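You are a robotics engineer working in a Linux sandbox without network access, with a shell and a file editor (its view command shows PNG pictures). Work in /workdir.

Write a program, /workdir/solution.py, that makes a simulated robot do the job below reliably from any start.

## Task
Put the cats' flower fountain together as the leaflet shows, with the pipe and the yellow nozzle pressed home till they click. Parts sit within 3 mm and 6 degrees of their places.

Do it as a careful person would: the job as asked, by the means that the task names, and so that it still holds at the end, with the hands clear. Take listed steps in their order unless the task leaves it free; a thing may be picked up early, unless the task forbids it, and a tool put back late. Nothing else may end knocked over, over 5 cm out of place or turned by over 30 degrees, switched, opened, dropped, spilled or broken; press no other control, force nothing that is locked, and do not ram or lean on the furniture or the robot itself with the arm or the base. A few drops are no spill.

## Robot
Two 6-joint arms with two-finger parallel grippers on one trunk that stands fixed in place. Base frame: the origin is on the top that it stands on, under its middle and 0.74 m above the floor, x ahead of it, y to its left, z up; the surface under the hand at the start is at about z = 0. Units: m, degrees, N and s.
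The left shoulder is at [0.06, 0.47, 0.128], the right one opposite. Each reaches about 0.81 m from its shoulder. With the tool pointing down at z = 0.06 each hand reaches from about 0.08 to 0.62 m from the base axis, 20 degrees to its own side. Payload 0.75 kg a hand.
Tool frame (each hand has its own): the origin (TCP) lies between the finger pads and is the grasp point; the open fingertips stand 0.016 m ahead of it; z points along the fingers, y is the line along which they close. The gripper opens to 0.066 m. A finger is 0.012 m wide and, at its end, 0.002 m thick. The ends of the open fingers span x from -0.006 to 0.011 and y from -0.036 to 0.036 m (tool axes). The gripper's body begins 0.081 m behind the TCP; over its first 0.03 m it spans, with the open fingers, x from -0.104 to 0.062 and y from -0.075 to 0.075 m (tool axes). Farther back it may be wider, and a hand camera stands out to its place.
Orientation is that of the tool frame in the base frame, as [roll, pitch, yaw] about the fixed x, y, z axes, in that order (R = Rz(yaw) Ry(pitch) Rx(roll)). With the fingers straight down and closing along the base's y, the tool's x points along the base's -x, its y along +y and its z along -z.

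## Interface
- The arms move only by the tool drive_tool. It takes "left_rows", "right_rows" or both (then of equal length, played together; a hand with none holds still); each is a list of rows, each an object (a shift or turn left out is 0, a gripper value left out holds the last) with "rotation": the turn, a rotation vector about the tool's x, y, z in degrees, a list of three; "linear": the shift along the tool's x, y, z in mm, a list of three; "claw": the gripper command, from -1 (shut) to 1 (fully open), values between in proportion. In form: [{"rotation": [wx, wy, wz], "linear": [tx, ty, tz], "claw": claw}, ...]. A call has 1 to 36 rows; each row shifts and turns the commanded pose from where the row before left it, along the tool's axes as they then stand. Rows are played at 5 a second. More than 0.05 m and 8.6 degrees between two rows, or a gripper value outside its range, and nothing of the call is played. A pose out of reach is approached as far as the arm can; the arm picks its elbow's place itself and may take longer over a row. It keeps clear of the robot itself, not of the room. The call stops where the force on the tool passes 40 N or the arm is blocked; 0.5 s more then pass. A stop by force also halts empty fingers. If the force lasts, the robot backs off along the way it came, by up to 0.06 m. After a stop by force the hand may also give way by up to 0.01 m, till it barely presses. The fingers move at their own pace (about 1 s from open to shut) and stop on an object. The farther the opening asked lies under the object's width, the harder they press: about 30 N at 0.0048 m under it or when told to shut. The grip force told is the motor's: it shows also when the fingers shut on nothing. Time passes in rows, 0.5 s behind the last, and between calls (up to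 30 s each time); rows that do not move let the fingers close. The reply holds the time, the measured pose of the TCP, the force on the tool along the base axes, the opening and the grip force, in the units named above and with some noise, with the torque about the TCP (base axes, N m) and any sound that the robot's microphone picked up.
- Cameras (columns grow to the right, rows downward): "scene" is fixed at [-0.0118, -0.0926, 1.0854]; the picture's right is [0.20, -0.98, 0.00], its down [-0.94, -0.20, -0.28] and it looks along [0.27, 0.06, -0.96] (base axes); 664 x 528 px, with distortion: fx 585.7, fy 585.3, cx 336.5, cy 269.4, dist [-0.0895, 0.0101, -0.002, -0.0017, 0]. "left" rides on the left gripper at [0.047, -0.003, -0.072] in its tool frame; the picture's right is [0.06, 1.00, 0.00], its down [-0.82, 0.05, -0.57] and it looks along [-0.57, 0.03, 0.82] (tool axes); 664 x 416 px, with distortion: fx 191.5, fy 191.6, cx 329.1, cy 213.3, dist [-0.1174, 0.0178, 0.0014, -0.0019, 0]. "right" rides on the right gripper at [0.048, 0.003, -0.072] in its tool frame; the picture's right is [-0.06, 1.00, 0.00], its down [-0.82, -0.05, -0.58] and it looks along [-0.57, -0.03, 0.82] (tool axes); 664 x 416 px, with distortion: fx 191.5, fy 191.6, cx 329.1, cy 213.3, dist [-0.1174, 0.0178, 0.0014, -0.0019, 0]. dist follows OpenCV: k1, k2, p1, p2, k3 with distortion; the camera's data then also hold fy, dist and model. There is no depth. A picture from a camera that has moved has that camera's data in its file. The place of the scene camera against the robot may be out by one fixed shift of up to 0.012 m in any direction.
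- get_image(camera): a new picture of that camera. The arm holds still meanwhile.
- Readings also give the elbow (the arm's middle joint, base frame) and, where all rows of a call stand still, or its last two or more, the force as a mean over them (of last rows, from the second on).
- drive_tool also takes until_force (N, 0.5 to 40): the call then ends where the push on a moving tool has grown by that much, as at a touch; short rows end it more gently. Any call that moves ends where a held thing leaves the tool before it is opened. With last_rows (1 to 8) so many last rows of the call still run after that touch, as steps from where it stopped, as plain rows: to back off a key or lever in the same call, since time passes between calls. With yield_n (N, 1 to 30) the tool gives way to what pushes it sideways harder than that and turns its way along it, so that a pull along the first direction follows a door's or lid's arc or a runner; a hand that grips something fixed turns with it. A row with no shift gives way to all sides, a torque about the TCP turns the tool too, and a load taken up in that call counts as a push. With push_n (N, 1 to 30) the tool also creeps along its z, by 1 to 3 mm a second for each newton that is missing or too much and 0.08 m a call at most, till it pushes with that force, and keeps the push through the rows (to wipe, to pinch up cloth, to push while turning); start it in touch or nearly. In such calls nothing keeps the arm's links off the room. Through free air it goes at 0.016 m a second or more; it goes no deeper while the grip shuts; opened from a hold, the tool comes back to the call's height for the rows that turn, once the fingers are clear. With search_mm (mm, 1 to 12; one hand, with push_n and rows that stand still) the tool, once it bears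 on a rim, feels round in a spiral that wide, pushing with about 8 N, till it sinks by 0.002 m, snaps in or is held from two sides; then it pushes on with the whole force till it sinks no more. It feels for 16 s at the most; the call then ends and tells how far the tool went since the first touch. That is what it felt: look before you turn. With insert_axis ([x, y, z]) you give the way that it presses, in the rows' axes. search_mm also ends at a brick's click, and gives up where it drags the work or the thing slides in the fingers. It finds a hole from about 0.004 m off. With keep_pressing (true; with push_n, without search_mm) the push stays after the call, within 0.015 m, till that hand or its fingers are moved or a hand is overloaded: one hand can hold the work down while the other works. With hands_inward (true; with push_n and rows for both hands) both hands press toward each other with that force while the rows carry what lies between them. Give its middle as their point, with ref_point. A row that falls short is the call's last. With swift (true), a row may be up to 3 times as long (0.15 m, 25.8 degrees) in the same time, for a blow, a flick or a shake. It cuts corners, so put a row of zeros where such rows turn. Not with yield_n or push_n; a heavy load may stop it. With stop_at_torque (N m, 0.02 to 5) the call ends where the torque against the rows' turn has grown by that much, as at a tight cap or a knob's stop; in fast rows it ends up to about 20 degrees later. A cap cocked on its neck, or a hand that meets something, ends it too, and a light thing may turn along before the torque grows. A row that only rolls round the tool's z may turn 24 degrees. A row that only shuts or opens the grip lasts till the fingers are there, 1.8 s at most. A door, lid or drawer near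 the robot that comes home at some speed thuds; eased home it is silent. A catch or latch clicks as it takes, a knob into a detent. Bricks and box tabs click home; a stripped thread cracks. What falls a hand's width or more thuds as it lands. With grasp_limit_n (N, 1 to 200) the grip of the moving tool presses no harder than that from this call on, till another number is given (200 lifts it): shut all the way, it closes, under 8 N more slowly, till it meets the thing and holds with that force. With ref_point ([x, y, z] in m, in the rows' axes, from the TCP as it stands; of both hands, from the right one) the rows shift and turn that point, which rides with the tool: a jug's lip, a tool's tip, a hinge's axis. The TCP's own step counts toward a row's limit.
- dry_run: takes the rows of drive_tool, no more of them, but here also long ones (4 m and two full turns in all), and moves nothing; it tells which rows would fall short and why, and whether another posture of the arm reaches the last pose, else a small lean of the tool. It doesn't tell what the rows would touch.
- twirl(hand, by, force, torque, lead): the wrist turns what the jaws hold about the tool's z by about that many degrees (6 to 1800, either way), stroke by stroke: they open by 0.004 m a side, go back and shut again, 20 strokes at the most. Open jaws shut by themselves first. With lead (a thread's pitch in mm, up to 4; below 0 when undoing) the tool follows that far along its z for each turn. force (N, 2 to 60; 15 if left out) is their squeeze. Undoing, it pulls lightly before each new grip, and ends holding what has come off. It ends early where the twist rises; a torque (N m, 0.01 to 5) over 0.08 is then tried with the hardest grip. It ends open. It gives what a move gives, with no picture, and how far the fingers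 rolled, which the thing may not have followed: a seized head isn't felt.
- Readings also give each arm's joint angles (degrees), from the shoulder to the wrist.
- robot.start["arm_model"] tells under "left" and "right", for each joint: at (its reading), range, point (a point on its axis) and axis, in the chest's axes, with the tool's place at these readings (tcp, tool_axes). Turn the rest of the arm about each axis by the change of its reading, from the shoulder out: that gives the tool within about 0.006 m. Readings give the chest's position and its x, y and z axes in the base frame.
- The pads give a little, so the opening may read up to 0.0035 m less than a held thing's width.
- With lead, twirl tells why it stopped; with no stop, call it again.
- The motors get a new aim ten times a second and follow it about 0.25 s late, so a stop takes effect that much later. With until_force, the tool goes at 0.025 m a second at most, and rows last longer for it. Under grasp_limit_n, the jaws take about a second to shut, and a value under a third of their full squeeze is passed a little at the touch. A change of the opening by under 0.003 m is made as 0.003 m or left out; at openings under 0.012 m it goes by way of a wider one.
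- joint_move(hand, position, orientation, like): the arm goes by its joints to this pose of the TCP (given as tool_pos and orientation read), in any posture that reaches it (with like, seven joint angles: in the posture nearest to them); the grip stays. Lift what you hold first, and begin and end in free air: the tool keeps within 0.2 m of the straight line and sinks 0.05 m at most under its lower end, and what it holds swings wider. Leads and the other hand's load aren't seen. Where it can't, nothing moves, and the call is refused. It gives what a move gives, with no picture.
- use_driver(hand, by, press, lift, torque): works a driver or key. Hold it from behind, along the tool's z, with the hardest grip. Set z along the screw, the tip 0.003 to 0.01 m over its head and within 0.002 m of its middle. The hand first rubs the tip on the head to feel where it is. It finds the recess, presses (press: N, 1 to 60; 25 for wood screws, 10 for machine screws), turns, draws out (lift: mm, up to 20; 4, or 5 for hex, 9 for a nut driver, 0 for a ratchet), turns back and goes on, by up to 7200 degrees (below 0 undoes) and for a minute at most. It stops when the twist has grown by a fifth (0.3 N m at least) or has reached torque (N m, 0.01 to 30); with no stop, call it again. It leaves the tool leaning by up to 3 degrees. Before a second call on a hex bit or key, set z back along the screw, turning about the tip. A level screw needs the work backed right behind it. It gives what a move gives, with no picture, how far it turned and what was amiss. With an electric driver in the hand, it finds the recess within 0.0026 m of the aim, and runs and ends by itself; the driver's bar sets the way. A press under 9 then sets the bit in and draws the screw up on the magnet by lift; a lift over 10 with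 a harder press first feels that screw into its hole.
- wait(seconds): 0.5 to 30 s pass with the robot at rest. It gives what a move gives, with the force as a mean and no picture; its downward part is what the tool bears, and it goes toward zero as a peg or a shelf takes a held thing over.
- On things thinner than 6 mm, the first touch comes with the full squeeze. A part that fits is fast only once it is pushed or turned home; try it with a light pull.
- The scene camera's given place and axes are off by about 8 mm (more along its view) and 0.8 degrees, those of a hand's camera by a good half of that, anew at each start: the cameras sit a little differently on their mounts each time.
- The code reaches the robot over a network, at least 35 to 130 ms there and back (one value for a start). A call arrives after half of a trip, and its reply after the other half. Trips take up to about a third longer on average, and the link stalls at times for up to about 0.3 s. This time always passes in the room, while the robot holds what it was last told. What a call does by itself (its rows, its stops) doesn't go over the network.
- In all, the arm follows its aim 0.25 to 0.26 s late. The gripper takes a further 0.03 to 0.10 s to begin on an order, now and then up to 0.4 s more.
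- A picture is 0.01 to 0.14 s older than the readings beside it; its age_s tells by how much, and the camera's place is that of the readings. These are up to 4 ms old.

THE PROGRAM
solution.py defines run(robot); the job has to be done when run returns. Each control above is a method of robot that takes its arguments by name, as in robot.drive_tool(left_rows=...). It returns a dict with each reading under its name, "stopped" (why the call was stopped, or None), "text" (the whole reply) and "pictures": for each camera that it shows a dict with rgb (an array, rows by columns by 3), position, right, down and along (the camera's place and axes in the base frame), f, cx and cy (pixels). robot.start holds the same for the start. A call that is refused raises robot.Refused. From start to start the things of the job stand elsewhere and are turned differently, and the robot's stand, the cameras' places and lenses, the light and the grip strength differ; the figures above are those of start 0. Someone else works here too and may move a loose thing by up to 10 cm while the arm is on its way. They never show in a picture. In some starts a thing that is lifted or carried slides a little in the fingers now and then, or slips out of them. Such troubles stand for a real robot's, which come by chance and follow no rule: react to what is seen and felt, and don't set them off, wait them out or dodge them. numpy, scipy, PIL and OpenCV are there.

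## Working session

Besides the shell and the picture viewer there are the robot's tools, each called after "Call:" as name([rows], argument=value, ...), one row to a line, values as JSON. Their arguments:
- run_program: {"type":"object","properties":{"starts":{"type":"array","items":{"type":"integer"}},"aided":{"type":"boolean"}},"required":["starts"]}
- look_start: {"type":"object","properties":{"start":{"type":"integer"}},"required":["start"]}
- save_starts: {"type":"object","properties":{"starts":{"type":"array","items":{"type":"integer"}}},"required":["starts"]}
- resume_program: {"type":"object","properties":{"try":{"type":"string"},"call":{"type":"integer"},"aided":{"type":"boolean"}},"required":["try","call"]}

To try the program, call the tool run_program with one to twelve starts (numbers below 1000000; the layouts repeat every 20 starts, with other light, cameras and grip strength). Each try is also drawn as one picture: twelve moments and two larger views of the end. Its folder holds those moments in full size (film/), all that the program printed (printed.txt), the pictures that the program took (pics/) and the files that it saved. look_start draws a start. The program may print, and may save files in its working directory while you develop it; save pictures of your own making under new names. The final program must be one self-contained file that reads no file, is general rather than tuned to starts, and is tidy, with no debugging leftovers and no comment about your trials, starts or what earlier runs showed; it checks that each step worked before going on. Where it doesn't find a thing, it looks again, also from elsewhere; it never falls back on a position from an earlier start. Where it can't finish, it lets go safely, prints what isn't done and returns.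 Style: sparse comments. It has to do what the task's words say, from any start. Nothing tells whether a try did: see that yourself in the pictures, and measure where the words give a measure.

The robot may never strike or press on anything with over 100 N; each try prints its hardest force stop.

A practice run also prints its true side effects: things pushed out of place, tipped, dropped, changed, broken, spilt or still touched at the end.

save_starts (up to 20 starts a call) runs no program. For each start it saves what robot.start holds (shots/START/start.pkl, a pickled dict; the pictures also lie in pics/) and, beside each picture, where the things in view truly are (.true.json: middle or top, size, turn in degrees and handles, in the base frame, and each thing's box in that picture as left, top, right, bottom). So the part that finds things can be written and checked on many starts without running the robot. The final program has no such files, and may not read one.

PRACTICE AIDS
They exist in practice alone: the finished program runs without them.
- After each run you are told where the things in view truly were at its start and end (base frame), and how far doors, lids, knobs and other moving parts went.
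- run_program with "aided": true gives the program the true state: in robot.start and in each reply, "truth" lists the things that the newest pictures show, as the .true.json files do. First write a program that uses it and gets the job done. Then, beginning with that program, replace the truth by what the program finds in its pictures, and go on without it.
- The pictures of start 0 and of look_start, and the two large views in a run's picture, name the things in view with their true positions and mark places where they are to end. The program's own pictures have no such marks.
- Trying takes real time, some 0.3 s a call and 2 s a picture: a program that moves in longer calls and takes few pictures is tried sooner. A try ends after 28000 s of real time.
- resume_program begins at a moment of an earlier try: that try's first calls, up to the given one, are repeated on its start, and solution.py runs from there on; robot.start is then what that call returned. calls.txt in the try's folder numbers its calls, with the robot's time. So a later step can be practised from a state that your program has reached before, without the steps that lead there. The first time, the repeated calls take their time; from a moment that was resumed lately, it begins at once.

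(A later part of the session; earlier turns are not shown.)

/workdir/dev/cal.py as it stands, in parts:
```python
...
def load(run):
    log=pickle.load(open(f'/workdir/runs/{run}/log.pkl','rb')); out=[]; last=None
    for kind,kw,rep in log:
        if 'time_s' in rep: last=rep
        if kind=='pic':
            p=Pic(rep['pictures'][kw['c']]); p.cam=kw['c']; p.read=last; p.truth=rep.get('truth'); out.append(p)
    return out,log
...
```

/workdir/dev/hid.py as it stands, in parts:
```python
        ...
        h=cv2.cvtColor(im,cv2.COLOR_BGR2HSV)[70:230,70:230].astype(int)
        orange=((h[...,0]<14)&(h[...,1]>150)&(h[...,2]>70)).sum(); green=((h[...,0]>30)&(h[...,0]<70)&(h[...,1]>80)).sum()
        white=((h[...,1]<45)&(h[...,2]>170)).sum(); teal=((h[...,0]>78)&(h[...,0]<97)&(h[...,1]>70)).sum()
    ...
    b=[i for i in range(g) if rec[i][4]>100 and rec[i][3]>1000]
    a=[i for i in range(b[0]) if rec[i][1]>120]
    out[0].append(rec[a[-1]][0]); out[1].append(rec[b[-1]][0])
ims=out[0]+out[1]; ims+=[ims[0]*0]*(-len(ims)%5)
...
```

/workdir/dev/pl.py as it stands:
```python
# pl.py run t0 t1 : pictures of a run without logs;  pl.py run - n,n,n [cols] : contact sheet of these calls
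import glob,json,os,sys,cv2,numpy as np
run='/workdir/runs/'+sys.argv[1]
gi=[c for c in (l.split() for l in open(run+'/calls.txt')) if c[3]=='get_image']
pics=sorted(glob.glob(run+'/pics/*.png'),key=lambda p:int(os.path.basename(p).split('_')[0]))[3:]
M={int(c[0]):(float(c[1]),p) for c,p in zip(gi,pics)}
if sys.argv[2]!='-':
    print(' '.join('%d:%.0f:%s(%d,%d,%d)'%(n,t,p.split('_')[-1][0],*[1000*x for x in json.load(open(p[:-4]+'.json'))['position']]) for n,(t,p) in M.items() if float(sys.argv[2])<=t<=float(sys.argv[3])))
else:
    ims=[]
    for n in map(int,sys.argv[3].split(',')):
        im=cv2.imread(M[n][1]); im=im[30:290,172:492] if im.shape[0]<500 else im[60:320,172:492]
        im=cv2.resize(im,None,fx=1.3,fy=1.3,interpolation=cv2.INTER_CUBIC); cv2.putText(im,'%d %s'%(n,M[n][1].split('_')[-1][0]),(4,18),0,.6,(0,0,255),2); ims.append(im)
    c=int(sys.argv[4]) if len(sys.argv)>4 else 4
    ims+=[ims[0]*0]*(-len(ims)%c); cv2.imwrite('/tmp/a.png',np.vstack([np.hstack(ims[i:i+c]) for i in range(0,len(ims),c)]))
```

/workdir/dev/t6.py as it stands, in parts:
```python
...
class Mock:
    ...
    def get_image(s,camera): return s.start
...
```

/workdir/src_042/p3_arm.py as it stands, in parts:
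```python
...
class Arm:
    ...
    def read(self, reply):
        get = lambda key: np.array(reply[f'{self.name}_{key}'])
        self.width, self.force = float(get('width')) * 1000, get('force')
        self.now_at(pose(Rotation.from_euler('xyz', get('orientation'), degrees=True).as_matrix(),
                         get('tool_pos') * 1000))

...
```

View /tmp/a.png

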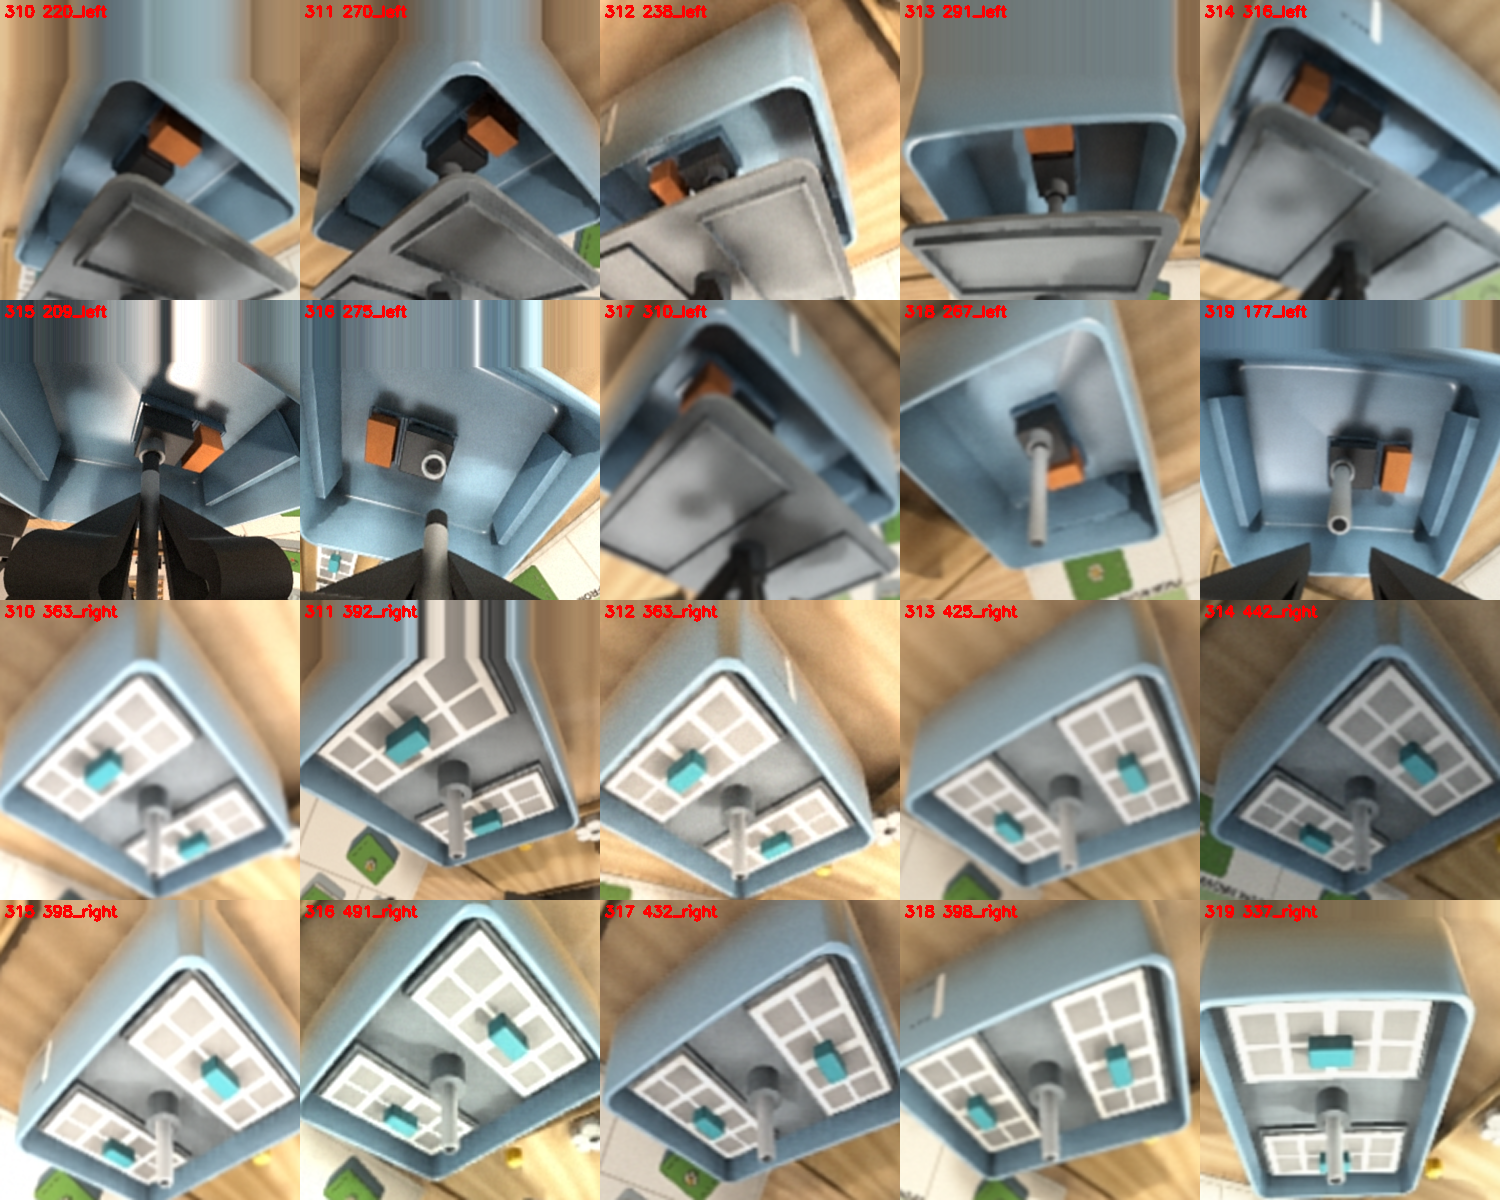

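Call:
run_program(starts=[320,321,322,323,324,325,326,327,328,329])

```text
start 320: the program ran to its end; ended at 750 s after 436 calls; force stops 0; side effects: none; picture: runs/045_start320/film.png
truly, at the start (base frame, m): fountain basin middle [0.378, -0.045, 0.043], turned 136.0 degrees; fountain pump middle [0.248, 0.338, 0.026], turned -88.0 degrees; intake sponge middle [0.25, 0.271, 0.02], turned -88.0 degrees; filter holder middle [0.392, -0.378, 0.019], turned -96.0 degrees; carbon filter middle [0.268, -0.295, 0.017], turned -6.0 degrees; carbon filter middle [0.253, -0.431, 0.017], turned -6.0 degrees; fountain cover middle [0.383, 0.279, 0.019], turned -88.0 degrees; fountain flower middle [0.26, 0.144, 0.014], turned -88.0 degrees; riser pipe middle [0.252, 0.211, 0.054], turned -88.0 degrees; yellow nozzle middle [0.36, 0.138, 0.014], turned -88.0 degrees; flower fountain tray middle [0.336, 0.249, 0.013], turned -88.0 degrees; flower fountain leaflet middle [0.623, -0.028, 0.133], turned -90.0 degrees; flower fountain tray middle [0.348, -0.373, 0.008], turned -96.0 degrees; green shorts middle [0.365, 0.562, 0.036], its own corners (two of the hem, then the upper outer ends) [[0.404, 0.61, 0.005], [0.294, 0.59, 0.005], [0.277, 0.613, 0.03], [0.407, 0.653, 0.009]], the middle of its top edge [0.279, 0.57, 0.049], 19% lying open
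truly, at the end (base frame, m): fountain basin middle [0.378, -0.045, 0.043], turned 136.0 degrees; filter holder middle [0.379, -0.045, 0.068], turned -44.0 degrees; carbon filter middle [0.338, -0.005, 0.07], turned -44.0 degrees; fountain cover middle [0.379, -0.045, 0.093], turned -44.0 degrees; fountain flower middle [0.377, -0.044, 0.116], turned -163.0 degrees; yellow nozzle middle [0.378, -0.044, 0.135], turned -46.0 degrees; green shorts middle [0.365, 0.562, 0.036], its own corners (two of the hem, then the upper outer ends) [[0.404, 0.61, 0.005], [0.294, 0.59, 0.005], [0.277, 0.613, 0.03], [0.407, 0.653, 0.009]], the middle of its top edge [0.279, 0.57, 0.049], 19% lying open; flower fountain tray middle [0.348, -0.373, 0.008], turned -96.0 degrees; clothes basket middle [0.355, 0.56, 0.043], turned -90.0 degrees; flower fountain tray middle [0.336, 0.249, 0.013], turned -88.0 degrees
The fountain is put together.

start 321: the program ran to its end; ended at 857 s after 537 calls; force stops 0; side effects: none; picture: runs/045_start321/film.png
truly, at the start (base frame, m): fountain basin middle [0.28, -0.03, 0.043], turned -154.0 degrees; fountain pump middle [0.259, 0.356, 0.026], turned -90.0 degrees; intake sponge middle [0.259, 0.289, 0.02], turned -90.0 degrees; filter holder middle [0.391, -0.375, 0.019], turned -83.0 degrees; carbon filter middle [0.25, -0.325, 0.017], turned 7.0 degrees; carbon filter middle [0.268, -0.46, 0.017], turned 7.0 degrees; fountain cover middle [0.392, 0.292, 0.019], turned -90.0 degrees; fountain flower middle [0.263, 0.162, 0.014], turned -90.0 degrees; riser pipe middle [0.258, 0.229, 0.054], turned -90.0 degrees; yellow nozzle middle [0.363, 0.152, 0.014], turned -90.0 degrees; flower fountain tray middle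 [0.344, 0.264, 0.013], turned -90.0 degrees; flower fountain leaflet middle [0.614, 0.025, 0.133], turned -93.0 degrees; green shorts middle [0.365, 0.562, 0.036], its own corners (two of the hem, then the upper outer ends) [[0.404, 0.61, 0.005], [0.294, 0.59, 0.005], [0.277, 0.613, 0.03], [0.407, 0.653, 0.009]], the middle of its top edge [0.279, 0.57, 0.049], 19% lying open; clothes basket middle [0.355, 0.56, 0.043], turned -90.0 degrees; flower fountain tray middle [0.346, -0.381, 0.008], turned -83.0 degrees
truly, at the end (base frame, m): fountain basin middle [0.28, -0.03, 0.043], turned -154.0 degrees; filter holder middle [0.28, -0.029, 0.068], turned 26.0 degrees; carbon filter middle [0.23, -0.054, 0.07], turned 26.0 degrees; fountain cover middle [0.28, -0.029, 0.093], turned -154.0 degrees; fountain flower middle [0.28, -0.03, 0.116], turned -35.0 degrees; yellow nozzle middle [0.28, -0.03, 0.135], turned -100.0 degrees; flower fountain tray middle [0.346, -0.381, 0.008], turned -83.0 degrees; green shorts middle [0.365, 0.562, 0.036], its own corners (two of the hem, then the upper outer ends) [[0.404, 0.61, 0.005], [0.294, 0.59, 0.005], [0.277, 0.613, 0.03], [0.407, 0.653, 0.009]], the middle of its top edge [0.279, 0.57, 0.049], 19% lying open; clothes basket middle [0.355, 0.56, 0.043], turned -90.0 degrees; flower fountain tray middle [0.344, 0.264, 0.013], turned -90.0 degrees
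Trouble with the holder: the holder has slipped in the fingers.
Trouble with the filter: the filter is not where it was.
The fountain is put together.

start 322: the program ran to its end; ended at 807 s after 493 calls; force stops 0; side effects: none; picture: runs/045_start322/film.png
truly, at the start (base frame, m): fountain basin middle [0.356, -0.048, 0.043], turned -6.0 degrees; fountain pump middle [0.226, 0.331, 0.026], turned -78.0 degrees; intake sponge middle [0.241, 0.266, 0.02], turned -78.0 degrees; filter holder middle [0.407, -0.38, 0.019], turned -91.0 degrees; carbon filter middle [0.276, -0.309, 0.017], turned -1.0 degrees; carbon filter middle [0.273, -0.445, 0.017], turned -1.0 degrees; fountain cover middle [0.37, 0.297, 0.019], turned -78.0 degrees; fountain flower middle [0.272, 0.143, 0.014], turned -78.0 degrees; riser pipe middle [0.253, 0.207, 0.054], turned -78.0 degrees; yellow nozzle middle [0.372, 0.154, 0.014], turned -78.0 degrees; flower fountain tray middle [0.329, 0.259, 0.013], turned -78.0 degrees; green shorts middle [0.364, 0.562, 0.036], its own corners (two of the hem, then the upper outer ends) [[0.404, 0.61, 0.005], [0.294, 0.591, 0.005], [0.277, 0.613, 0.03], [0.407, 0.653, 0.009]], the middle of its top edge [0.279, 0.57, 0.049], 19% lying open; flower fountain leaflet middle [0.625, -0.04, 0.133], turned -90.0 degrees; clothes basket middle [0.355, 0.56, 0.043], turned -90.0 degrees; flower fountain tray middle [0.362, -0.379, 0.008], turned -91.0 degrees
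truly, at the end (base frame, m): fountain basin middle [0.356, -0.048, 0.043], turned -6.0 degrees; filter holder middle [0.357, -0.047, 0.068], turned -6.0 degrees; carbon filter middle [0.301, -0.041, 0.07], turned -6.0 degrees; fountain cover middle [0.356, -0.047, 0.093], turned 174.0 degrees; fountain flower middle [0.356, -0.048, 0.116], turned -65.0 degrees; yellow nozzle middle [0.356, -0.047, 0.135], turned -50.0 degrees; green shorts middle [0.364, 0.562, 0.036], its own corners (two of the hem, then the upper outer ends) [[0.404, 0.61, 0.005], [0.294, 0.591, 0.005], [0.277, 0.613, 0.03], [0.407, 0.653, 0.009]], the middle of its top edge [0.279, 0.57, 0.049], 19% lying open; flower fountain tray middle [0.362, -0.379, 0.008], turned -91.0 degrees; clothes basket middle [0.355, 0.56, 0.043], turned -90.0 degrees; flower fountain tray middle [0.329, 0.259, 0.013], turned -78.0 degrees
The fountain is put together.

start 323: the program ran to its end; ended at 848 s after 506 calls; force stops 0; side effects: none; picture: runs/045_start323/film.png
truly, at the start (base frame, m): fountain basin middle [0.314, -0.039, 0.043], turned -6.0 degrees; fountain pump middle [0.276, 0.359, 0.026], turned -91.0 degrees; intake sponge middle [0.275, 0.292, 0.02], turned -91.0 degrees; filter holder middle [0.393, -0.375, 0.019], turned -92.0 degrees; carbon filter middle [0.262, -0.302, 0.017], turned -2.0 degrees; carbon filter middle [0.258, -0.438, 0.017], turned -2.0 degrees; fountain cover middle [0.409, 0.293, 0.019], turned -91.0 degrees; fountain flower middle [0.279, 0.165, 0.014], turned -91.0 degrees; riser pipe middle [0.275, 0.232, 0.054], turned -91.0 degrees; yellow nozzle middle [0.379, 0.154, 0.014], turned -91.0 degrees; flower fountain tray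 middle [0.36, 0.266, 0.013], turned -91.0 degrees; flower fountain leaflet middle [0.626, -0.057, 0.133], turned -90.0 degrees; green shorts middle [0.365, 0.562, 0.036], its own corners (two of the hem, then the upper outer ends) [[0.404, 0.61, 0.005], [0.294, 0.59, 0.005], [0.277, 0.613, 0.03], [0.407, 0.653, 0.009]], the middle of its top edge [0.279, 0.57, 0.049], 19% lying open; clothes basket middle [0.355, 0.56, 0.043], turned -90.0 degrees; flower fountain tray middle [0.348, -0.373, 0.008], turned -92.0 degrees
truly, at the end (base frame, m): fountain basin middle [0.314, -0.039, 0.043], turned -6.0 degrees; filter holder middle [0.314, -0.039, 0.068], turned -6.0 degrees; carbon filter middle [0.258, -0.033, 0.07], turned -6.0 degrees; fountain cover middle [0.314, -0.038, 0.093], turned 174.0 degrees; fountain flower middle [0.313, -0.039, 0.116], turned -4.0 degrees; yellow nozzle middle [0.314, -0.039, 0.135], turned -51.0 degrees; flower fountain tray middle [0.348, -0.373, 0.008], turned -92.0 degrees; green shorts middle [0.365, 0.562, 0.036], its own corners (two of the hem, then the upper outer ends) [[0.404, 0.61, 0.005], [0.294, 0.59, 0.005], [0.277, 0.613, 0.03], [0.407, 0.653, 0.009]], the middle of its top edge [0.279, 0.57, 0.049], 19% lying open; clothes basket middle [0.355, 0.56, 0.043], turned -90.0 degrees; flower fountain tray middle [0.36, 0.265, 0.013], turned -91.0 degrees
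Trouble with the flower: the flower lay askew in the fingers.
The fountain is put together.

start 324: the program ran to its end; ended at 819 s after 482 calls; force stops 0; side effects: none; picture: runs/045_start324/film.png
truly, at the start (base frame, m): fountain basin middle [0.324, -0.11, 0.043], turned 88.0 degrees; fountain pump middle [0.263, 0.293, 0.026], turned -91.0 degrees; intake sponge middle [0.262, 0.226, 0.02], turned -91.0 degrees; filter holder middle [0.41, -0.386, 0.019], turned -89.0 degrees; carbon filter middle [0.275, -0.321, 0.017], turned 1.0 degrees; carbon filter middle [0.279, -0.457, 0.017], turned 1.0 degrees; fountain cover middle [0.395, 0.226, 0.019], turned -91.0 degrees; fountain flower middle [0.265, 0.099, 0.014], turned -91.0 degrees; riser pipe middle [0.261, 0.166, 0.054], turned -91.0 degrees; yellow nozzle middle [0.365, 0.087, 0.014], turned -91.0 degrees; flower fountain tray middle [0.346, 0.199, 0.013], turned -91.0 degrees; flower fountain leaflet middle [0.625, -0.09, 0.133], turned -90.0 degrees; flower fountain tray middle [0.365, -0.387, 0.008], turned -89.0 degrees; green shorts middle [0.365, 0.512, 0.036], its own corners (two of the hem, then the upper outer ends) [[0.404, 0.56, 0.005], [0.294, 0.54, 0.005], [0.277, 0.563, 0.03], [0.407, 0.603, 0.009]], the middle of its top edge [0.279, 0.52, 0.049], 19% lying open; clothes basket middle [0.355, 0.51, 0.043], turned -90.0 degrees
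truly, at the end (base frame, m): fountain basin middle [0.325, -0.11, 0.043], turned 88.0 degrees; filter holder middle [0.325, -0.11, 0.068], turned -92.0 degrees; carbon filter middle [0.323, -0.165, 0.07], turned 89.0 degrees; carbon filter middle [0.326, -0.054, 0.07], turned 88.0 degrees; fountain cover middle [0.325, -0.11, 0.093], turned -92.0 degrees; fountain flower middle [0.325, -0.11, 0.116], turned -150.0 degrees; yellow nozzle middle [0.325, -0.11, 0.135], turned -10.0 degrees; green shorts middle [0.365, 0.512, 0.036], its own corners (two of the hem, then the upper outer ends) [[0.404, 0.56, 0.005], [0.294, 0.54, 0.005], [0.277, 0.563, 0.03], [0.407, 0.603, 0.009]], the middle of its top edge [0.279, 0.52, 0.049], 19% lying open; clothes basket middle [0.355, 0.51, 0.043], turned -90.0 degrees; flower fountain tray middle [0.365, -0.387, 0.008], turned -89.0 degrees; flower fountain tray middle [0.347, 0.199, 0.013], turned -91.0 degrees
The fountain is put together.

start 325: the program ran to its end; ended at 729 s after 450 calls; force stops 0; side effects: none; picture: runs/045_start325/film.png
truly, at the start (base frame, m): fountain basin middle [0.319, -0.053, 0.043], turned 92.0 degrees; fountain pump middle [0.27, 0.307, 0.026], turned -90.0 degrees; intake sponge middle [0.27, 0.24, 0.02], turned -90.0 degrees; filter holder middle [0.39, -0.356, 0.019], turned -95.0 degrees; carbon filter middle [0.263, -0.277, 0.017], turned -5.0 degrees; carbon filter middle [0.252, -0.413, 0.017], turned -5.0 degrees; fountain cover middle [0.403, 0.243, 0.019], turned -90.0 degrees; fountain flower middle [0.275, 0.113, 0.014], turned -90.0 degrees; riser pipe middle [0.27, 0.18, 0.054], turned -90.0 degrees; yellow nozzle middle [0.375, 0.103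, 0.014], turned -90.0 degrees; flower fountain leaflet middle [0.623, -0.071, 0.133], turned -90.0 degrees; flower fountain tray middle [0.355, 0.215, 0.013], turned -90.0 degrees; flower fountain tray middle [0.345, -0.352, 0.008], turned -95.0 degrees; green shorts middle [0.365, 0.512, 0.036], its own corners (two of the hem, then the upper outer ends) [[0.404, 0.56, 0.005], [0.294, 0.54, 0.005], [0.277, 0.563, 0.03], [0.407, 0.603, 0.009]], the middle of its top edge [0.279, 0.52, 0.049], 19% lying open; clothes basket middle [0.355, 0.51, 0.043], turned -90.0 degrees
truly, at the end (base frame, m): fountain basin middle [0.319, -0.053, 0.043], turned 92.0 degrees; filter holder middle [0.319, -0.053, 0.068], turned -88.0 degrees; carbon filter middle [0.318, 0.004, 0.07], turned -88.0 degrees; fountain cover middle [0.319, -0.053, 0.093], turned -88.0 degrees; fountain flower middle [0.319, -0.053, 0.116], turned -27.0 degrees; yellow nozzle middle [0.319, -0.053, 0.135], turned -69.0 degrees; green shorts middle [0.365, 0.512, 0.036], its own corners (two of the hem, then the upper outer ends) [[0.404, 0.56, 0.005], [0.294, 0.54, 0.005], [0.277, 0.563, 0.03], [0.407, 0.603, 0.009]], the middle of its top edge [0.279, 0.52, 0.049], 19% lying open; clothes basket middle [0.355, 0.51, 0.043], turned -90.0 degrees; flower fountain tray middle [0.345, -0.352, 0.008], turned -95.0 degrees; flower fountain tray middle [0.355, 0.215, 0.013], turned -90.0 degrees
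The fountain is put together.

start 326: the program ran to its end; ended at 700 s after 448 calls; force stops 0; side effects: none; picture: runs/045_start326/film.png
truly, at the start (base frame, m): fountain basin middle [0.288, 0.061, 0.043], turned -99.0 degrees; fountain pump middle [0.265, 0.463, 0.026], turned -91.0 degrees; intake sponge middle [0.263, 0.396, 0.02], turned -91.0 degrees; filter holder middle [0.396, -0.271, 0.019], turned -86.0 degrees; carbon filter middle [0.258, -0.212, 0.017], turned 4.0 degrees; carbon filter middle [0.267, -0.348, 0.017], turned 4.0 degrees; fountain cover middle [0.396, 0.396, 0.019], turned -91.0 degrees; fountain flower middle [0.265, 0.269, 0.014], turned -91.0 degrees; riser pipe middle [0.262, 0.336, 0.054], turned -91.0 degrees; yellow nozzle middle [0.365, 0.257, 0.014], turned -91.0 degrees; flower fountain tray middle [0.351, -0.274, 0.008], turned -86.0 degrees; flower fountain tray middle [0.347, 0.369, 0.013], turned -91.0 degrees; green shorts middle [0.364, 0.662, 0.036], its own corners (two of the hem, then the upper outer ends) [[0.404, 0.71, 0.005], [0.294, 0.691, 0.005], [0.277, 0.713, 0.03], [0.407, 0.753, 0.009]], the middle of its top edge [0.279, 0.67, 0.049], 19% lying open; clothes basket middle [0.355, 0.66, 0.043], turned -90.0 degrees
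truly, at the end (base frame, m): fountain basin middle [0.288, 0.061, 0.043], turned -99.0 degrees; filter holder middle [0.289, 0.061, 0.068], turned -99.0 degrees; carbon filter middle [0.28, 0.006, 0.07], turned 81.0 degrees; carbon filter middle [0.298, 0.116, 0.07], turned -99.0 degrees; fountain cover middle [0.288, 0.061, 0.093], turned -99.0 degrees; fountain flower middle [0.288, 0.062, 0.116], turned -99.0 degrees; yellow nozzle middle [0.288, 0.061, 0.135], turned -122.0 degrees; flower fountain tray middle [0.347, 0.369, 0.013], turned -91.0 degrees; flower fountain tray middle [0.351, -0.274, 0.008], turned -86.0 degrees; green shorts middle [0.364, 0.662, 0.036], its own corners (two of the hem, then the upper outer ends) [[0.404, 0.71, 0.005], [0.294, 0.691, 0.005], [0.277, 0.713, 0.03], [0.407, 0.753, 0.009]], the middle of its top edge [0.279, 0.67, 0.049], 19% lying open; clothes basket middle [0.355, 0.66, 0.043], turned -90.0 degrees
The fountain is put together.

start 327: the program ran to its end; ended at 705 s after 454 calls; force stops 0; side effects: none; picture: runs/045_start327/film.png
truly, at the start (base frame, m): fountain basin middle [0.331, 0.057, 0.043], turned -98.0 degrees; fountain pump middle [0.226, 0.439, 0.026], turned -91.0 degrees; intake sponge middle [0.224, 0.372, 0.02], turned -91.0 degrees; filter holder middle [0.35, -0.269, 0.019], turned -87.0 degrees; carbon filter middle [0.214, -0.208, 0.017], turned 3.0 degrees; carbon filter middle [0.221, -0.344, 0.017], turned 3.0 degrees; fountain cover middle [0.357, 0.372, 0.019], turned -91.0 degrees; fountain flower middle [0.227, 0.245, 0.014], turned -91.0 degrees; riser pipe middle [0.223, 0.312, 0.054], turned -91.0 degrees; yellow nozzle middle [0.326,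 0.233, 0.014], turned -91.0 degrees; flower fountain tray middle [0.306, -0.271, 0.008], turned -87.0 degrees; flower fountain tray middle [0.309, 0.345, 0.013], turned -91.0 degrees; green shorts middle [0.314, 0.662, 0.036], its own corners (two of the hem, then the upper outer ends) [[0.354, 0.71, 0.005], [0.244, 0.691, 0.005], [0.227, 0.713, 0.03], [0.357, 0.753, 0.009]], the middle of its top edge [0.229, 0.67, 0.049], 19% lying open; clothes basket middle [0.305, 0.66, 0.043], turned -90.0 degrees
truly, at the end (base frame, m): fountain basin middle [0.331, 0.057, 0.043], turned -99.0 degrees; filter holder middle [0.332, 0.057, 0.068], turned -99.0 degrees; carbon filter middle [0.323, 0.003, 0.07], turned 81.0 degrees; carbon filter middle [0.341, 0.113, 0.07], turned 81.0 degrees; fountain cover middle [0.331, 0.057, 0.093], turned -98.0 degrees; fountain flower middle [0.332, 0.056, 0.116], turned -38.0 degrees; yellow nozzle middle [0.332, 0.056, 0.136], turned -97.0 degrees; flower fountain tray middle [0.309, 0.345, 0.013], turned -91.0 degrees; flower fountain tray middle [0.306, -0.271, 0.008], turned -87.0 degrees; green shorts middle [0.314, 0.662, 0.036], its own corners (two of the hem, then the upper outer ends) [[0.354, 0.71, 0.005], [0.244, 0.691, 0.005], [0.227, 0.713, 0.03], [0.357, 0.753, 0.009]], the middle of its top edge [0.229, 0.67, 0.049], 19% lying open; clothes basket middle [0.305, 0.66, 0.043], turned -90.0 degrees
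The fountain is put together.

start 328: the program ran to its end; ended at 819 s after 497 calls; force stops 0; side effects: none; picture: runs/045_start328/film.png
truly, at the start (base frame, m): fountain basin middle [0.372, -0.029, 0.043], turned -1.0 degrees; fountain pump middle [0.27, 0.357, 0.026], turned -90.0 degrees; intake sponge middle [0.27, 0.29, 0.02], turned -90.0 degrees; filter holder middle [0.401, -0.35, 0.019], turned -89.0 degrees; carbon filter middle [0.267, -0.285, 0.017], turned 1.0 degrees; carbon filter middle [0.27, -0.421, 0.017], turned 1.0 degrees; fountain cover middle [0.403, 0.293, 0.019], turned -90.0 degrees; fountain flower middle [0.275, 0.163, 0.014], turned -90.0 degrees; riser pipe middle [0.27, 0.23, 0.054], turned -90.0 degrees; yellow nozzle middle [0.375, 0.153, 0.014], turned -90.0 degrees; flower fountain tray middle [0.355, 0.265, 0.013], turned -90.0 degrees; flower fountain leaflet middle [0.622, 0.005, 0.133], turned -89.0 degrees; flower fountain tray middle [0.356, -0.351, 0.008], turned -89.0 degrees; green shorts middle [0.365, 0.562, 0.036], its own corners (two of the hem, then the upper outer ends) [[0.404, 0.61, 0.005], [0.294, 0.59, 0.005], [0.277, 0.613, 0.03], [0.407, 0.653, 0.009]], the middle of its top edge [0.279, 0.57, 0.049], 19% lying open; clothes basket middle [0.355, 0.56, 0.043], turned -90.0 degrees
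truly, at the end (base frame, m): fountain basin middle [0.372, -0.029, 0.043], turned -1.0 degrees; filter holder middle [0.372, -0.029, 0.068], turned -1.0 degrees; carbon filter middle [0.317, -0.027, 0.07], turned -1.0 degrees; fountain cover middle [0.371, -0.029, 0.093], turned -1.0 degrees; fountain flower middle [0.372, -0.03, 0.116], turned 0.0 degrees; yellow nozzle middle [0.372, -0.03, 0.135], turned -63.0 degrees; green shorts middle [0.365, 0.562, 0.036], its own corners (two of the hem, then the upper outer ends) [[0.404, 0.61, 0.005], [0.294, 0.59, 0.005], [0.277, 0.613, 0.03], [0.407, 0.653, 0.009]], the middle of its top edge [0.279, 0.57, 0.049], 19% lying open; clothes basket middle [0.355, 0.56, 0.043], turned -90.0 degrees; flower fountain tray middle [0.356, -0.351, 0.008], turned -89.0 degrees; flower fountain tray middle [0.355, 0.265, 0.013], turned -90.0 degrees
The fountain is put together.

start 329: the program ran to its end; ended at 818 s after 485 calls; force stops 0; side effects: none; picture: runs/045_start329/film.png
truly, at the start (base frame, m): fountain basin middle [0.292, -0.045, 0.043], turned 38.0 degrees; fountain pump middle [0.28, 0.367, 0.026], turned -94.0 degrees; intake sponge middle [0.275, 0.3, 0.02], turned -94.0 degrees; filter holder middle [0.398, -0.376, 0.019], turned -94.0 degrees; carbon filter middle [0.27, -0.3, 0.017], turned -4.0 degrees; carbon filter middle [0.26, -0.435, 0.017], turned -4.0 degrees; fountain cover middle [0.408, 0.295, 0.019], turned -94.0 degrees; fountain flower middle [0.273, 0.173, 0.014], turned -94.0 degrees; riser pipe middle [0.272, 0.24, 0.054], turned -94.0 degrees; yellow nozzle middle [0.372, 0.157, 0.014], turned -94.0 degrees; flower fountain tray middle [0.359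, 0.27, 0.013], turned -94.0 degrees; flower fountain leaflet middle [0.625, -0.04, 0.133], turned -90.0 degrees; flower fountain tray middle [0.353, -0.373, 0.008], turned -94.0 degrees
truly, at the end (base frame, m): fountain basin middle [0.292, -0.045, 0.043], turned 38.0 degrees; filter holder middle [0.292, -0.045, 0.068], turned 38.0 degrees; carbon filter middle [0.336, -0.01, 0.07], turned -142.0 degrees; carbon filter middle [0.248, -0.079, 0.07], turned 38.0 degrees; fountain cover middle [0.292, -0.046, 0.093], turned -142.0 degrees; fountain flower middle [0.292, -0.046, 0.116], turned 99.0 degrees; yellow nozzle middle [0.292, -0.045, 0.135], turned -75.0 degrees; flower fountain tray middle [0.353, -0.373, 0.008], turned -94.0 degrees; green shorts middle [0.365, 0.562, 0.036], its own corners (two of the hem, then the upper outer ends) [[0.404, 0.61, 0.005], [0.294, 0.59, 0.005], [0.277, 0.613, 0.03], [0.407, 0.653, 0.009]], the middle of its top edge [0.279, 0.57, 0.049], 19% lying open; clothes basket middle [0.355, 0.56, 0.043], turned -90.0 degrees; flower fountain tray middle [0.359, 0.27, 0.013], turned -94.0 degrees
The fountain is put together.
```

```bash
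cd /workdir && cmp solution.py final_044.py && cmp solution.py runs/045_start329/solution.py && echo same && python3 dev/hid.py 045 320:378,-45 321:280,-30 322:356,-48 323:314,-39 324:325,-110 325:319,-53 326:288,61 327:331,57 328:372,-29 329:292,-45 && cp /tmp/a.png /tmp/hid45.png; python3 dev/pl.py 045_start327 640 720; python3 dev/pl.py 045_start326 640 720
```

```text
same
410:646:l(294,269,244) 412:649:l(300,269,140) 414:650:l(300,267,108) 416:652:l(300,267,96) 417:652:l(300,267,96) 420:656:l(302,266,122) 423:664:r(180,-111,289) 425:667:l(306,90,240) 426:667:r(180,-111,289) 428:669:l(306,90,243) 429:669:r(180,-110,289) 431:671:l(306,91,230) 432:671:r(180,-110,290) 446:692:l(307,88,215) 447:692:r(180,-109,290) 451:697:l(308,88,246) 452:697:l(308,88,246)
405:640:l(325,281,106) 407:642:l(325,280,93) 408:642:l(325,280,93) 411:645:l(325,280,118) 414:654:r(180,-187,319) 416:657:l(266,97,234) 417:657:r(179,-187,319) 419:659:l(268,98,236) 420:659:r(179,-186,319) 422:661:l(266,98,229) 423:661:r(179,-186,319) 439:685:l(267,97,211) 440:685:r(179,-186,319) 444:690:l(267,97,238) 446:692:l(267,97,246)Traceback (most recent call last):
  File "/workdir/dev/hid.py", line 22, in <module>
    out[0].append(rec[a[-1]][0]); out[1].append(rec[b[-1]][0])
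                      ~^^^^
IndexError: list index out of range
```

View /tmp/hid45.png

```text
The path /tmp/hid45.png does not exist. Please provide a valid path.
```

```bash
cd /workdir && python3 - <<'P'
p='dev/hid.py'; s=open(p).read()
s=s.replace("orange=((h[...,0]<14)&(h[...,1]>150)&(h[...,2]>70)).sum()","orange=((h[...,0]<15)&(h[...,1]>140)&(h[...,2]>50)).sum()")
s=s.replace("a=[i for i in range(b[0]) if rec[i][1]>120]","a=[i for i in range(b[-1]) if rec[i][1]>120]; print(n,len(rec),g,a[-4:],b[:1],b[-1:])")
open(p,'w').write(s)
P
python3 dev/hid.py 045 320:378,-45 321:280,-30 322:356,-48 323:314,-39 324:325,-110 325:319,-53 326:288,61 327:331,57 328:372,-29 329:292,-45 && cp /tmp/a.png /tmp/hid45.png
python3 - <<'P'
import glob,json,os,cv2,numpy as np
rows=[]
for n,B in (('327',(332,56,130)),('326',(288,61,130))):
    B=np.array(B)/1000; ims=[]
    pics=sorted(glob.glob(f'/workdir/runs/045_start{n}/pics/*.png'),key=lambda p:int(os.path.basename(p).split('_')[0]))
    for p in pics[-6:]:
        c=json.load(open(p[:-4]+'.json')); d=B-c['position']; z=d@c['along']
        u,v=c['cx']+c['f']*(d@c['right'])/z,c['cy']+c['f']*(d@c['down'])/z
        r=int(c['f']*.05/z); im=cv2.resize(cv2.getRectSubPix(cv2.imread(p),(2*r,2*r),(u,v)),(260,260),interpolation=cv2.INTER_CUBIC)
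        cv2.putText(im,n+' '+os.path.basename(p)[:-4],(4,16),0,.5,(0,0,255),2); ims.append(im)
    rows.append(np.hstack(ims))
cv2.imwrite('/tmp/noz.png',np.vstack(rows))
P
```

```text
320 77 48 [30, 32, 34, 36] [42] [47]
321 85 44 [17, 18, 19, 20] [31] [43]
322 87 51 [29, 31, 33, 35] [42] [50]
323 92 53 [27, 29, 31, 33] [40] [52]
324 71 51 [25, 27, 29, 31] [38] [50]
325 85 50 [24, 26, 28, 30] [37] [49]
326 77 48 [19, 21, 23, 25] [2] [47]
327 82 48 [20, 22, 24, 26] [33] [47]
328 81 46 [23, 24, 26, 28] [38] [45]
329 76 41 [18, 20, 22, 23] [32] [40]
```

View /tmp/hid45.png

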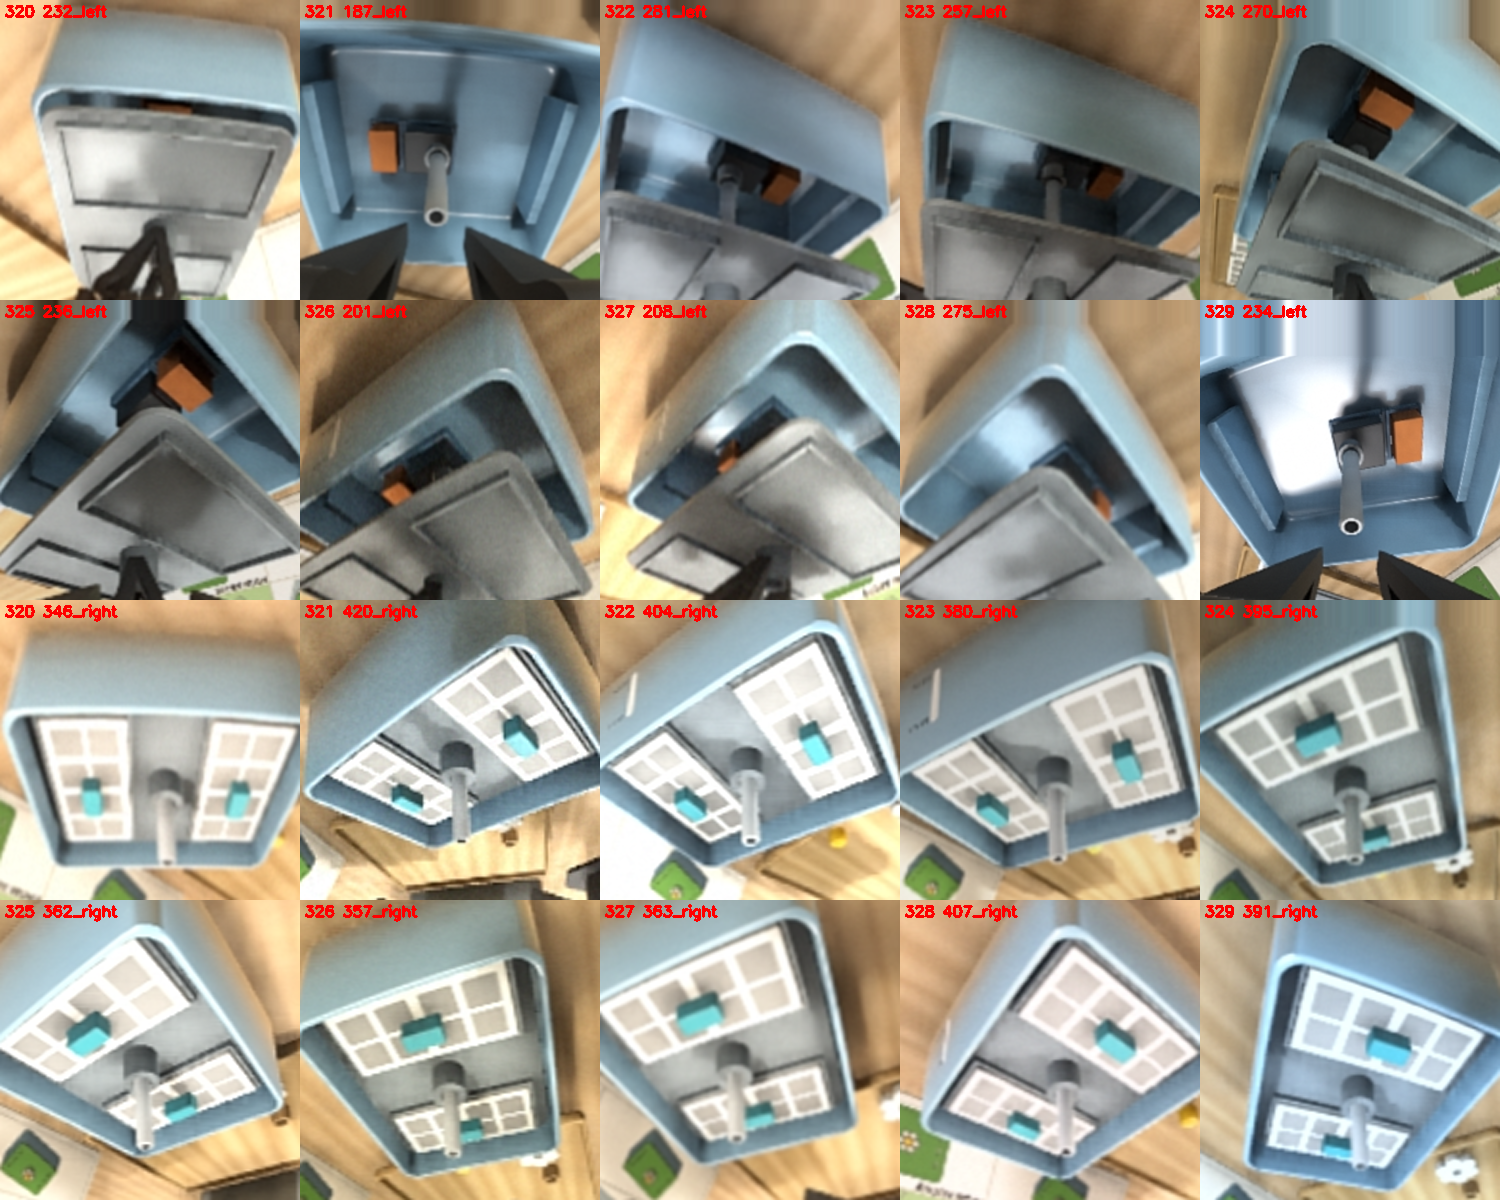

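View /tmp/noz.png

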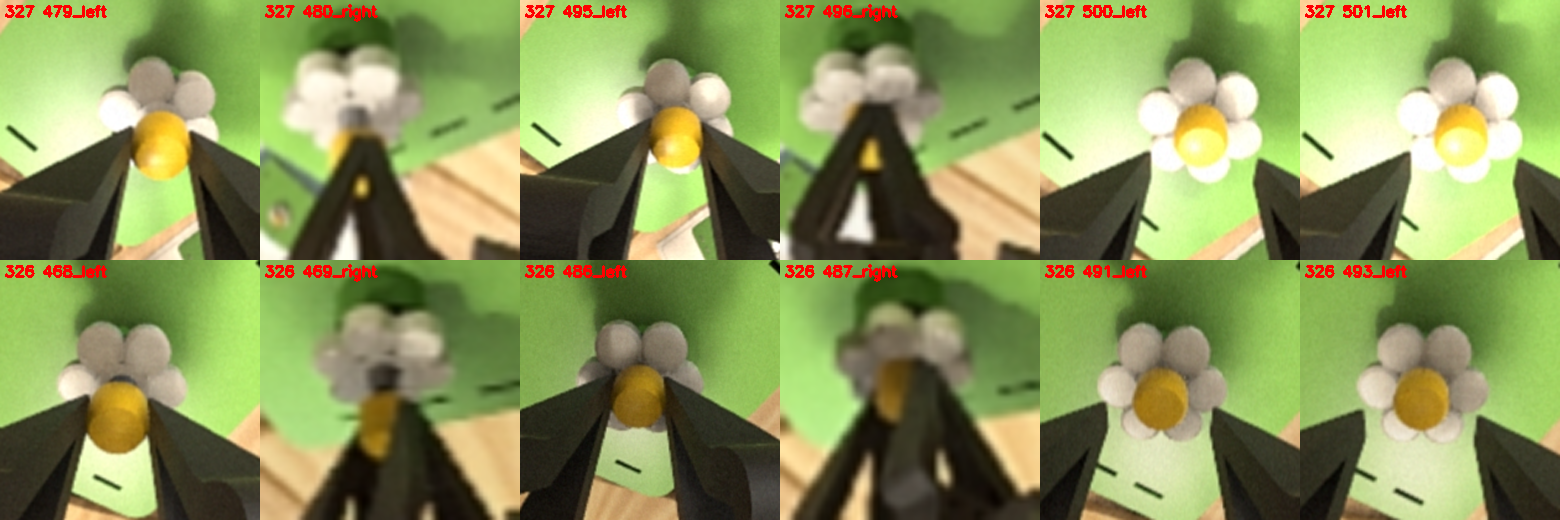

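```bash
cd /workdir && cat > solution.py <<'P'
def run(robot):
    for t in robot.get_image(camera='scene').get('truth') or []:
        print(t['name'], t['centre'], 'yaw', t.get('yaw'), 'tilt', t.get('tilt'))
P
tail -2 runs/045_start327/calls.txt; python3 dev/pl.py 044_start314 55 150; python3 dev/pl.py 045_start321 250 420
```

```text
453 701.1 s drive_tool
454 705.1 s drive_tool
25:58:l(232,248,256) 26:59:s(81,-632,884) 28:62:l(225,358,234) 31:69:l(203,336,249) 33:72:l(204,335,150) 35:74:l(204,335,119) 37:76:l(205,336,107) 38:77:l(205,336,107) 41:82:l(205,336,133) 44:90:l(185,42,242) 51:103:l(185,42,130) 53:105:l(185,42,211) 57:116:r(154,-12,248) 59:120:r(165,-17,147) 61:122:r(162,-16,113) 63:124:r(163,-17,102) 64:125:r(163,-17,102) 70:135:r(161,-18,270) 77:148:r(166,-10,156) 79:150:r(166,-11,213)
156:254:l(249,20,173) 158:257:l(249,21,229) 162:269:r(350,-379,252) 164:272:r(350,-379,151) 166:274:r(347,-380,117) 168:275:r(346,-380,104) 170:276:r(348,-379,106) 173:280:r(348,-379,128) 181:293:s(-188,-236,1373) 183:297:r(371,-377,261) 185:300:r(289,-325,235) 187:305:r(336,-475,235) 188:308:r(337,-475,235) 191:315:r(348,-379,251) 193:318:r(347,-381,152) 195:319:r(347,-379,116) 197:321:r(347,-379,106) 198:321:r(347,-379,106) 201:325:r(348,-380,130) 204:337:l(169,217,324) 206:343:r(300,-70,246) 207:343:l(169,216,324) 209:345:r(301,-72,246) 210:345:l(169,216,325) 212:347:r(301,-71,239) 213:347:l(169,216,325) 229:378:r(301,-71,192) 230:378:l(169,215,325) 234:386:r(301,-70,180) 235:386:l(169,215,325) 237:392:r(298,-67,237) 238:392:l(169,215,325) 253:420:r(304,-71,190)
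```

Call:
resume_program(try="045_start327", call=454, aided=true)

```text
start 327: the program ran to its end; ended at 705 s after 1 calls; force stops 0; side effects: none; picture: runs/046_start327/film.png
truly, at the start (base frame, m): fountain basin middle [0.331, 0.057, 0.043], turned -98.0 degrees; fountain pump middle [0.226, 0.439, 0.026], turned -91.0 degrees; intake sponge middle [0.224, 0.372, 0.02], turned -91.0 degrees; filter holder middle [0.35, -0.269, 0.019], turned -87.0 degrees; carbon filter middle [0.214, -0.208, 0.017], turned 3.0 degrees; carbon filter middle [0.221, -0.344, 0.017], turned 3.0 degrees; fountain cover middle [0.357, 0.372, 0.019], turned -91.0 degrees; fountain flower middle [0.227, 0.245, 0.014], turned -91.0 degrees; riser pipe middle [0.223, 0.312, 0.054], turned -91.0 degrees; yellow nozzle middle [0.326, 0.233, 0.014], turned -91.0 degrees; flower fountain tray middle [0.306, -0.271, 0.008], turned -87.0 degrees; flower fountain tray middle [0.309, 0.345, 0.013], turned -91.0 degrees; green shorts middle [0.314, 0.662, 0.036], its own corners (two of the hem, then the upper outer ends) [[0.354, 0.71, 0.005], [0.244, 0.691, 0.005], [0.227, 0.713, 0.03], [0.357, 0.753, 0.009]], the middle of its top edge [0.229, 0.67, 0.049], 19% lying open; clothes basket middle [0.305, 0.66, 0.043], turned -90.0 degrees
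truly, at the end (base frame, m): fountain basin middle [0.331, 0.057, 0.043], turned -99.0 degrees; fountain pump middle [0.33, 0.049, 0.027], turned -99.0 degrees; intake sponge middle [0.324, 0.011, 0.021], turned -98.0 degrees; filter holder middle [0.332, 0.057, 0.068], turned -99.0 degrees; carbon filter middle [0.323, 0.003, 0.07], turned 81.0 degrees; carbon filter middle [0.341, 0.113, 0.07], turned 81.0 degrees; fountain cover middle [0.331, 0.057, 0.093], turned -98.0 degrees; fountain flower middle [0.332, 0.056, 0.116], turned -38.0 degrees; riser pipe middle [0.331, 0.057, 0.085], turned -101.0 degrees; yellow nozzle middle [0.332, 0.056, 0.136], turned -97.0 degrees; flower fountain tray middle [0.309, 0.345, 0.013], turned -91.0 degrees; flower fountain tray middle [0.306, -0.271, 0.008], turned -87.0 degrees; green shorts middle [0.314, 0.662, 0.036], its own corners (two of the hem, then the upper outer ends) [[0.354, 0.71, 0.005], [0.244, 0.691, 0.005], [0.227, 0.713, 0.03], [0.357, 0.753, 0.009]], the middle of its top edge [0.229, 0.67, 0.049], 19% lying open; clothes basket middle [0.305, 0.66, 0.043], turned -90.0 degrees
fountain basin [0.331, 0.057, 0.043] yaw -99.0 tilt 0
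fountain pump [0.33, 0.049, 0.027] yaw -99.0 tilt 0
intake sponge [0.324, 0.011, 0.021] yaw -98.0 tilt 0
filter holder [0.332, 0.057, 0.068] yaw -99.0 tilt 0
carbon filter [0.323, 0.003, 0.07] yaw 81.0 tilt 0
carbon filter [0.341, 0.113, 0.07] yaw 81.0 tilt 0
fountain cover [0.331, 0.057, 0.093] yaw -98.0 tilt 0
fountain flower [0.332, 0.056, 0.116] yaw -38.0 tilt 0
riser pipe [0.331, 0.057, 0.085] yaw -101.0 tilt 0
yellow nozzle [0.332, 0.056, 0.136] yaw -97.0 tilt 8
flower fountain tray [0.309, 0.345, 0.013] yaw -91.0 tilt 0
flower fountain tray [0.306, -0.271, 0.008] yaw -87.0 tilt 0
green shorts [0.314, 0.662, 0.036] yaw None tilt None
clothes basket [0.305, 0.66, 0.043] yaw -90.0 tilt 0
```

```bash
cd /workdir && cp final_044.py solution.py && cmp solution.py runs/045_start329/solution.py && echo restored
```

```text
restored
```

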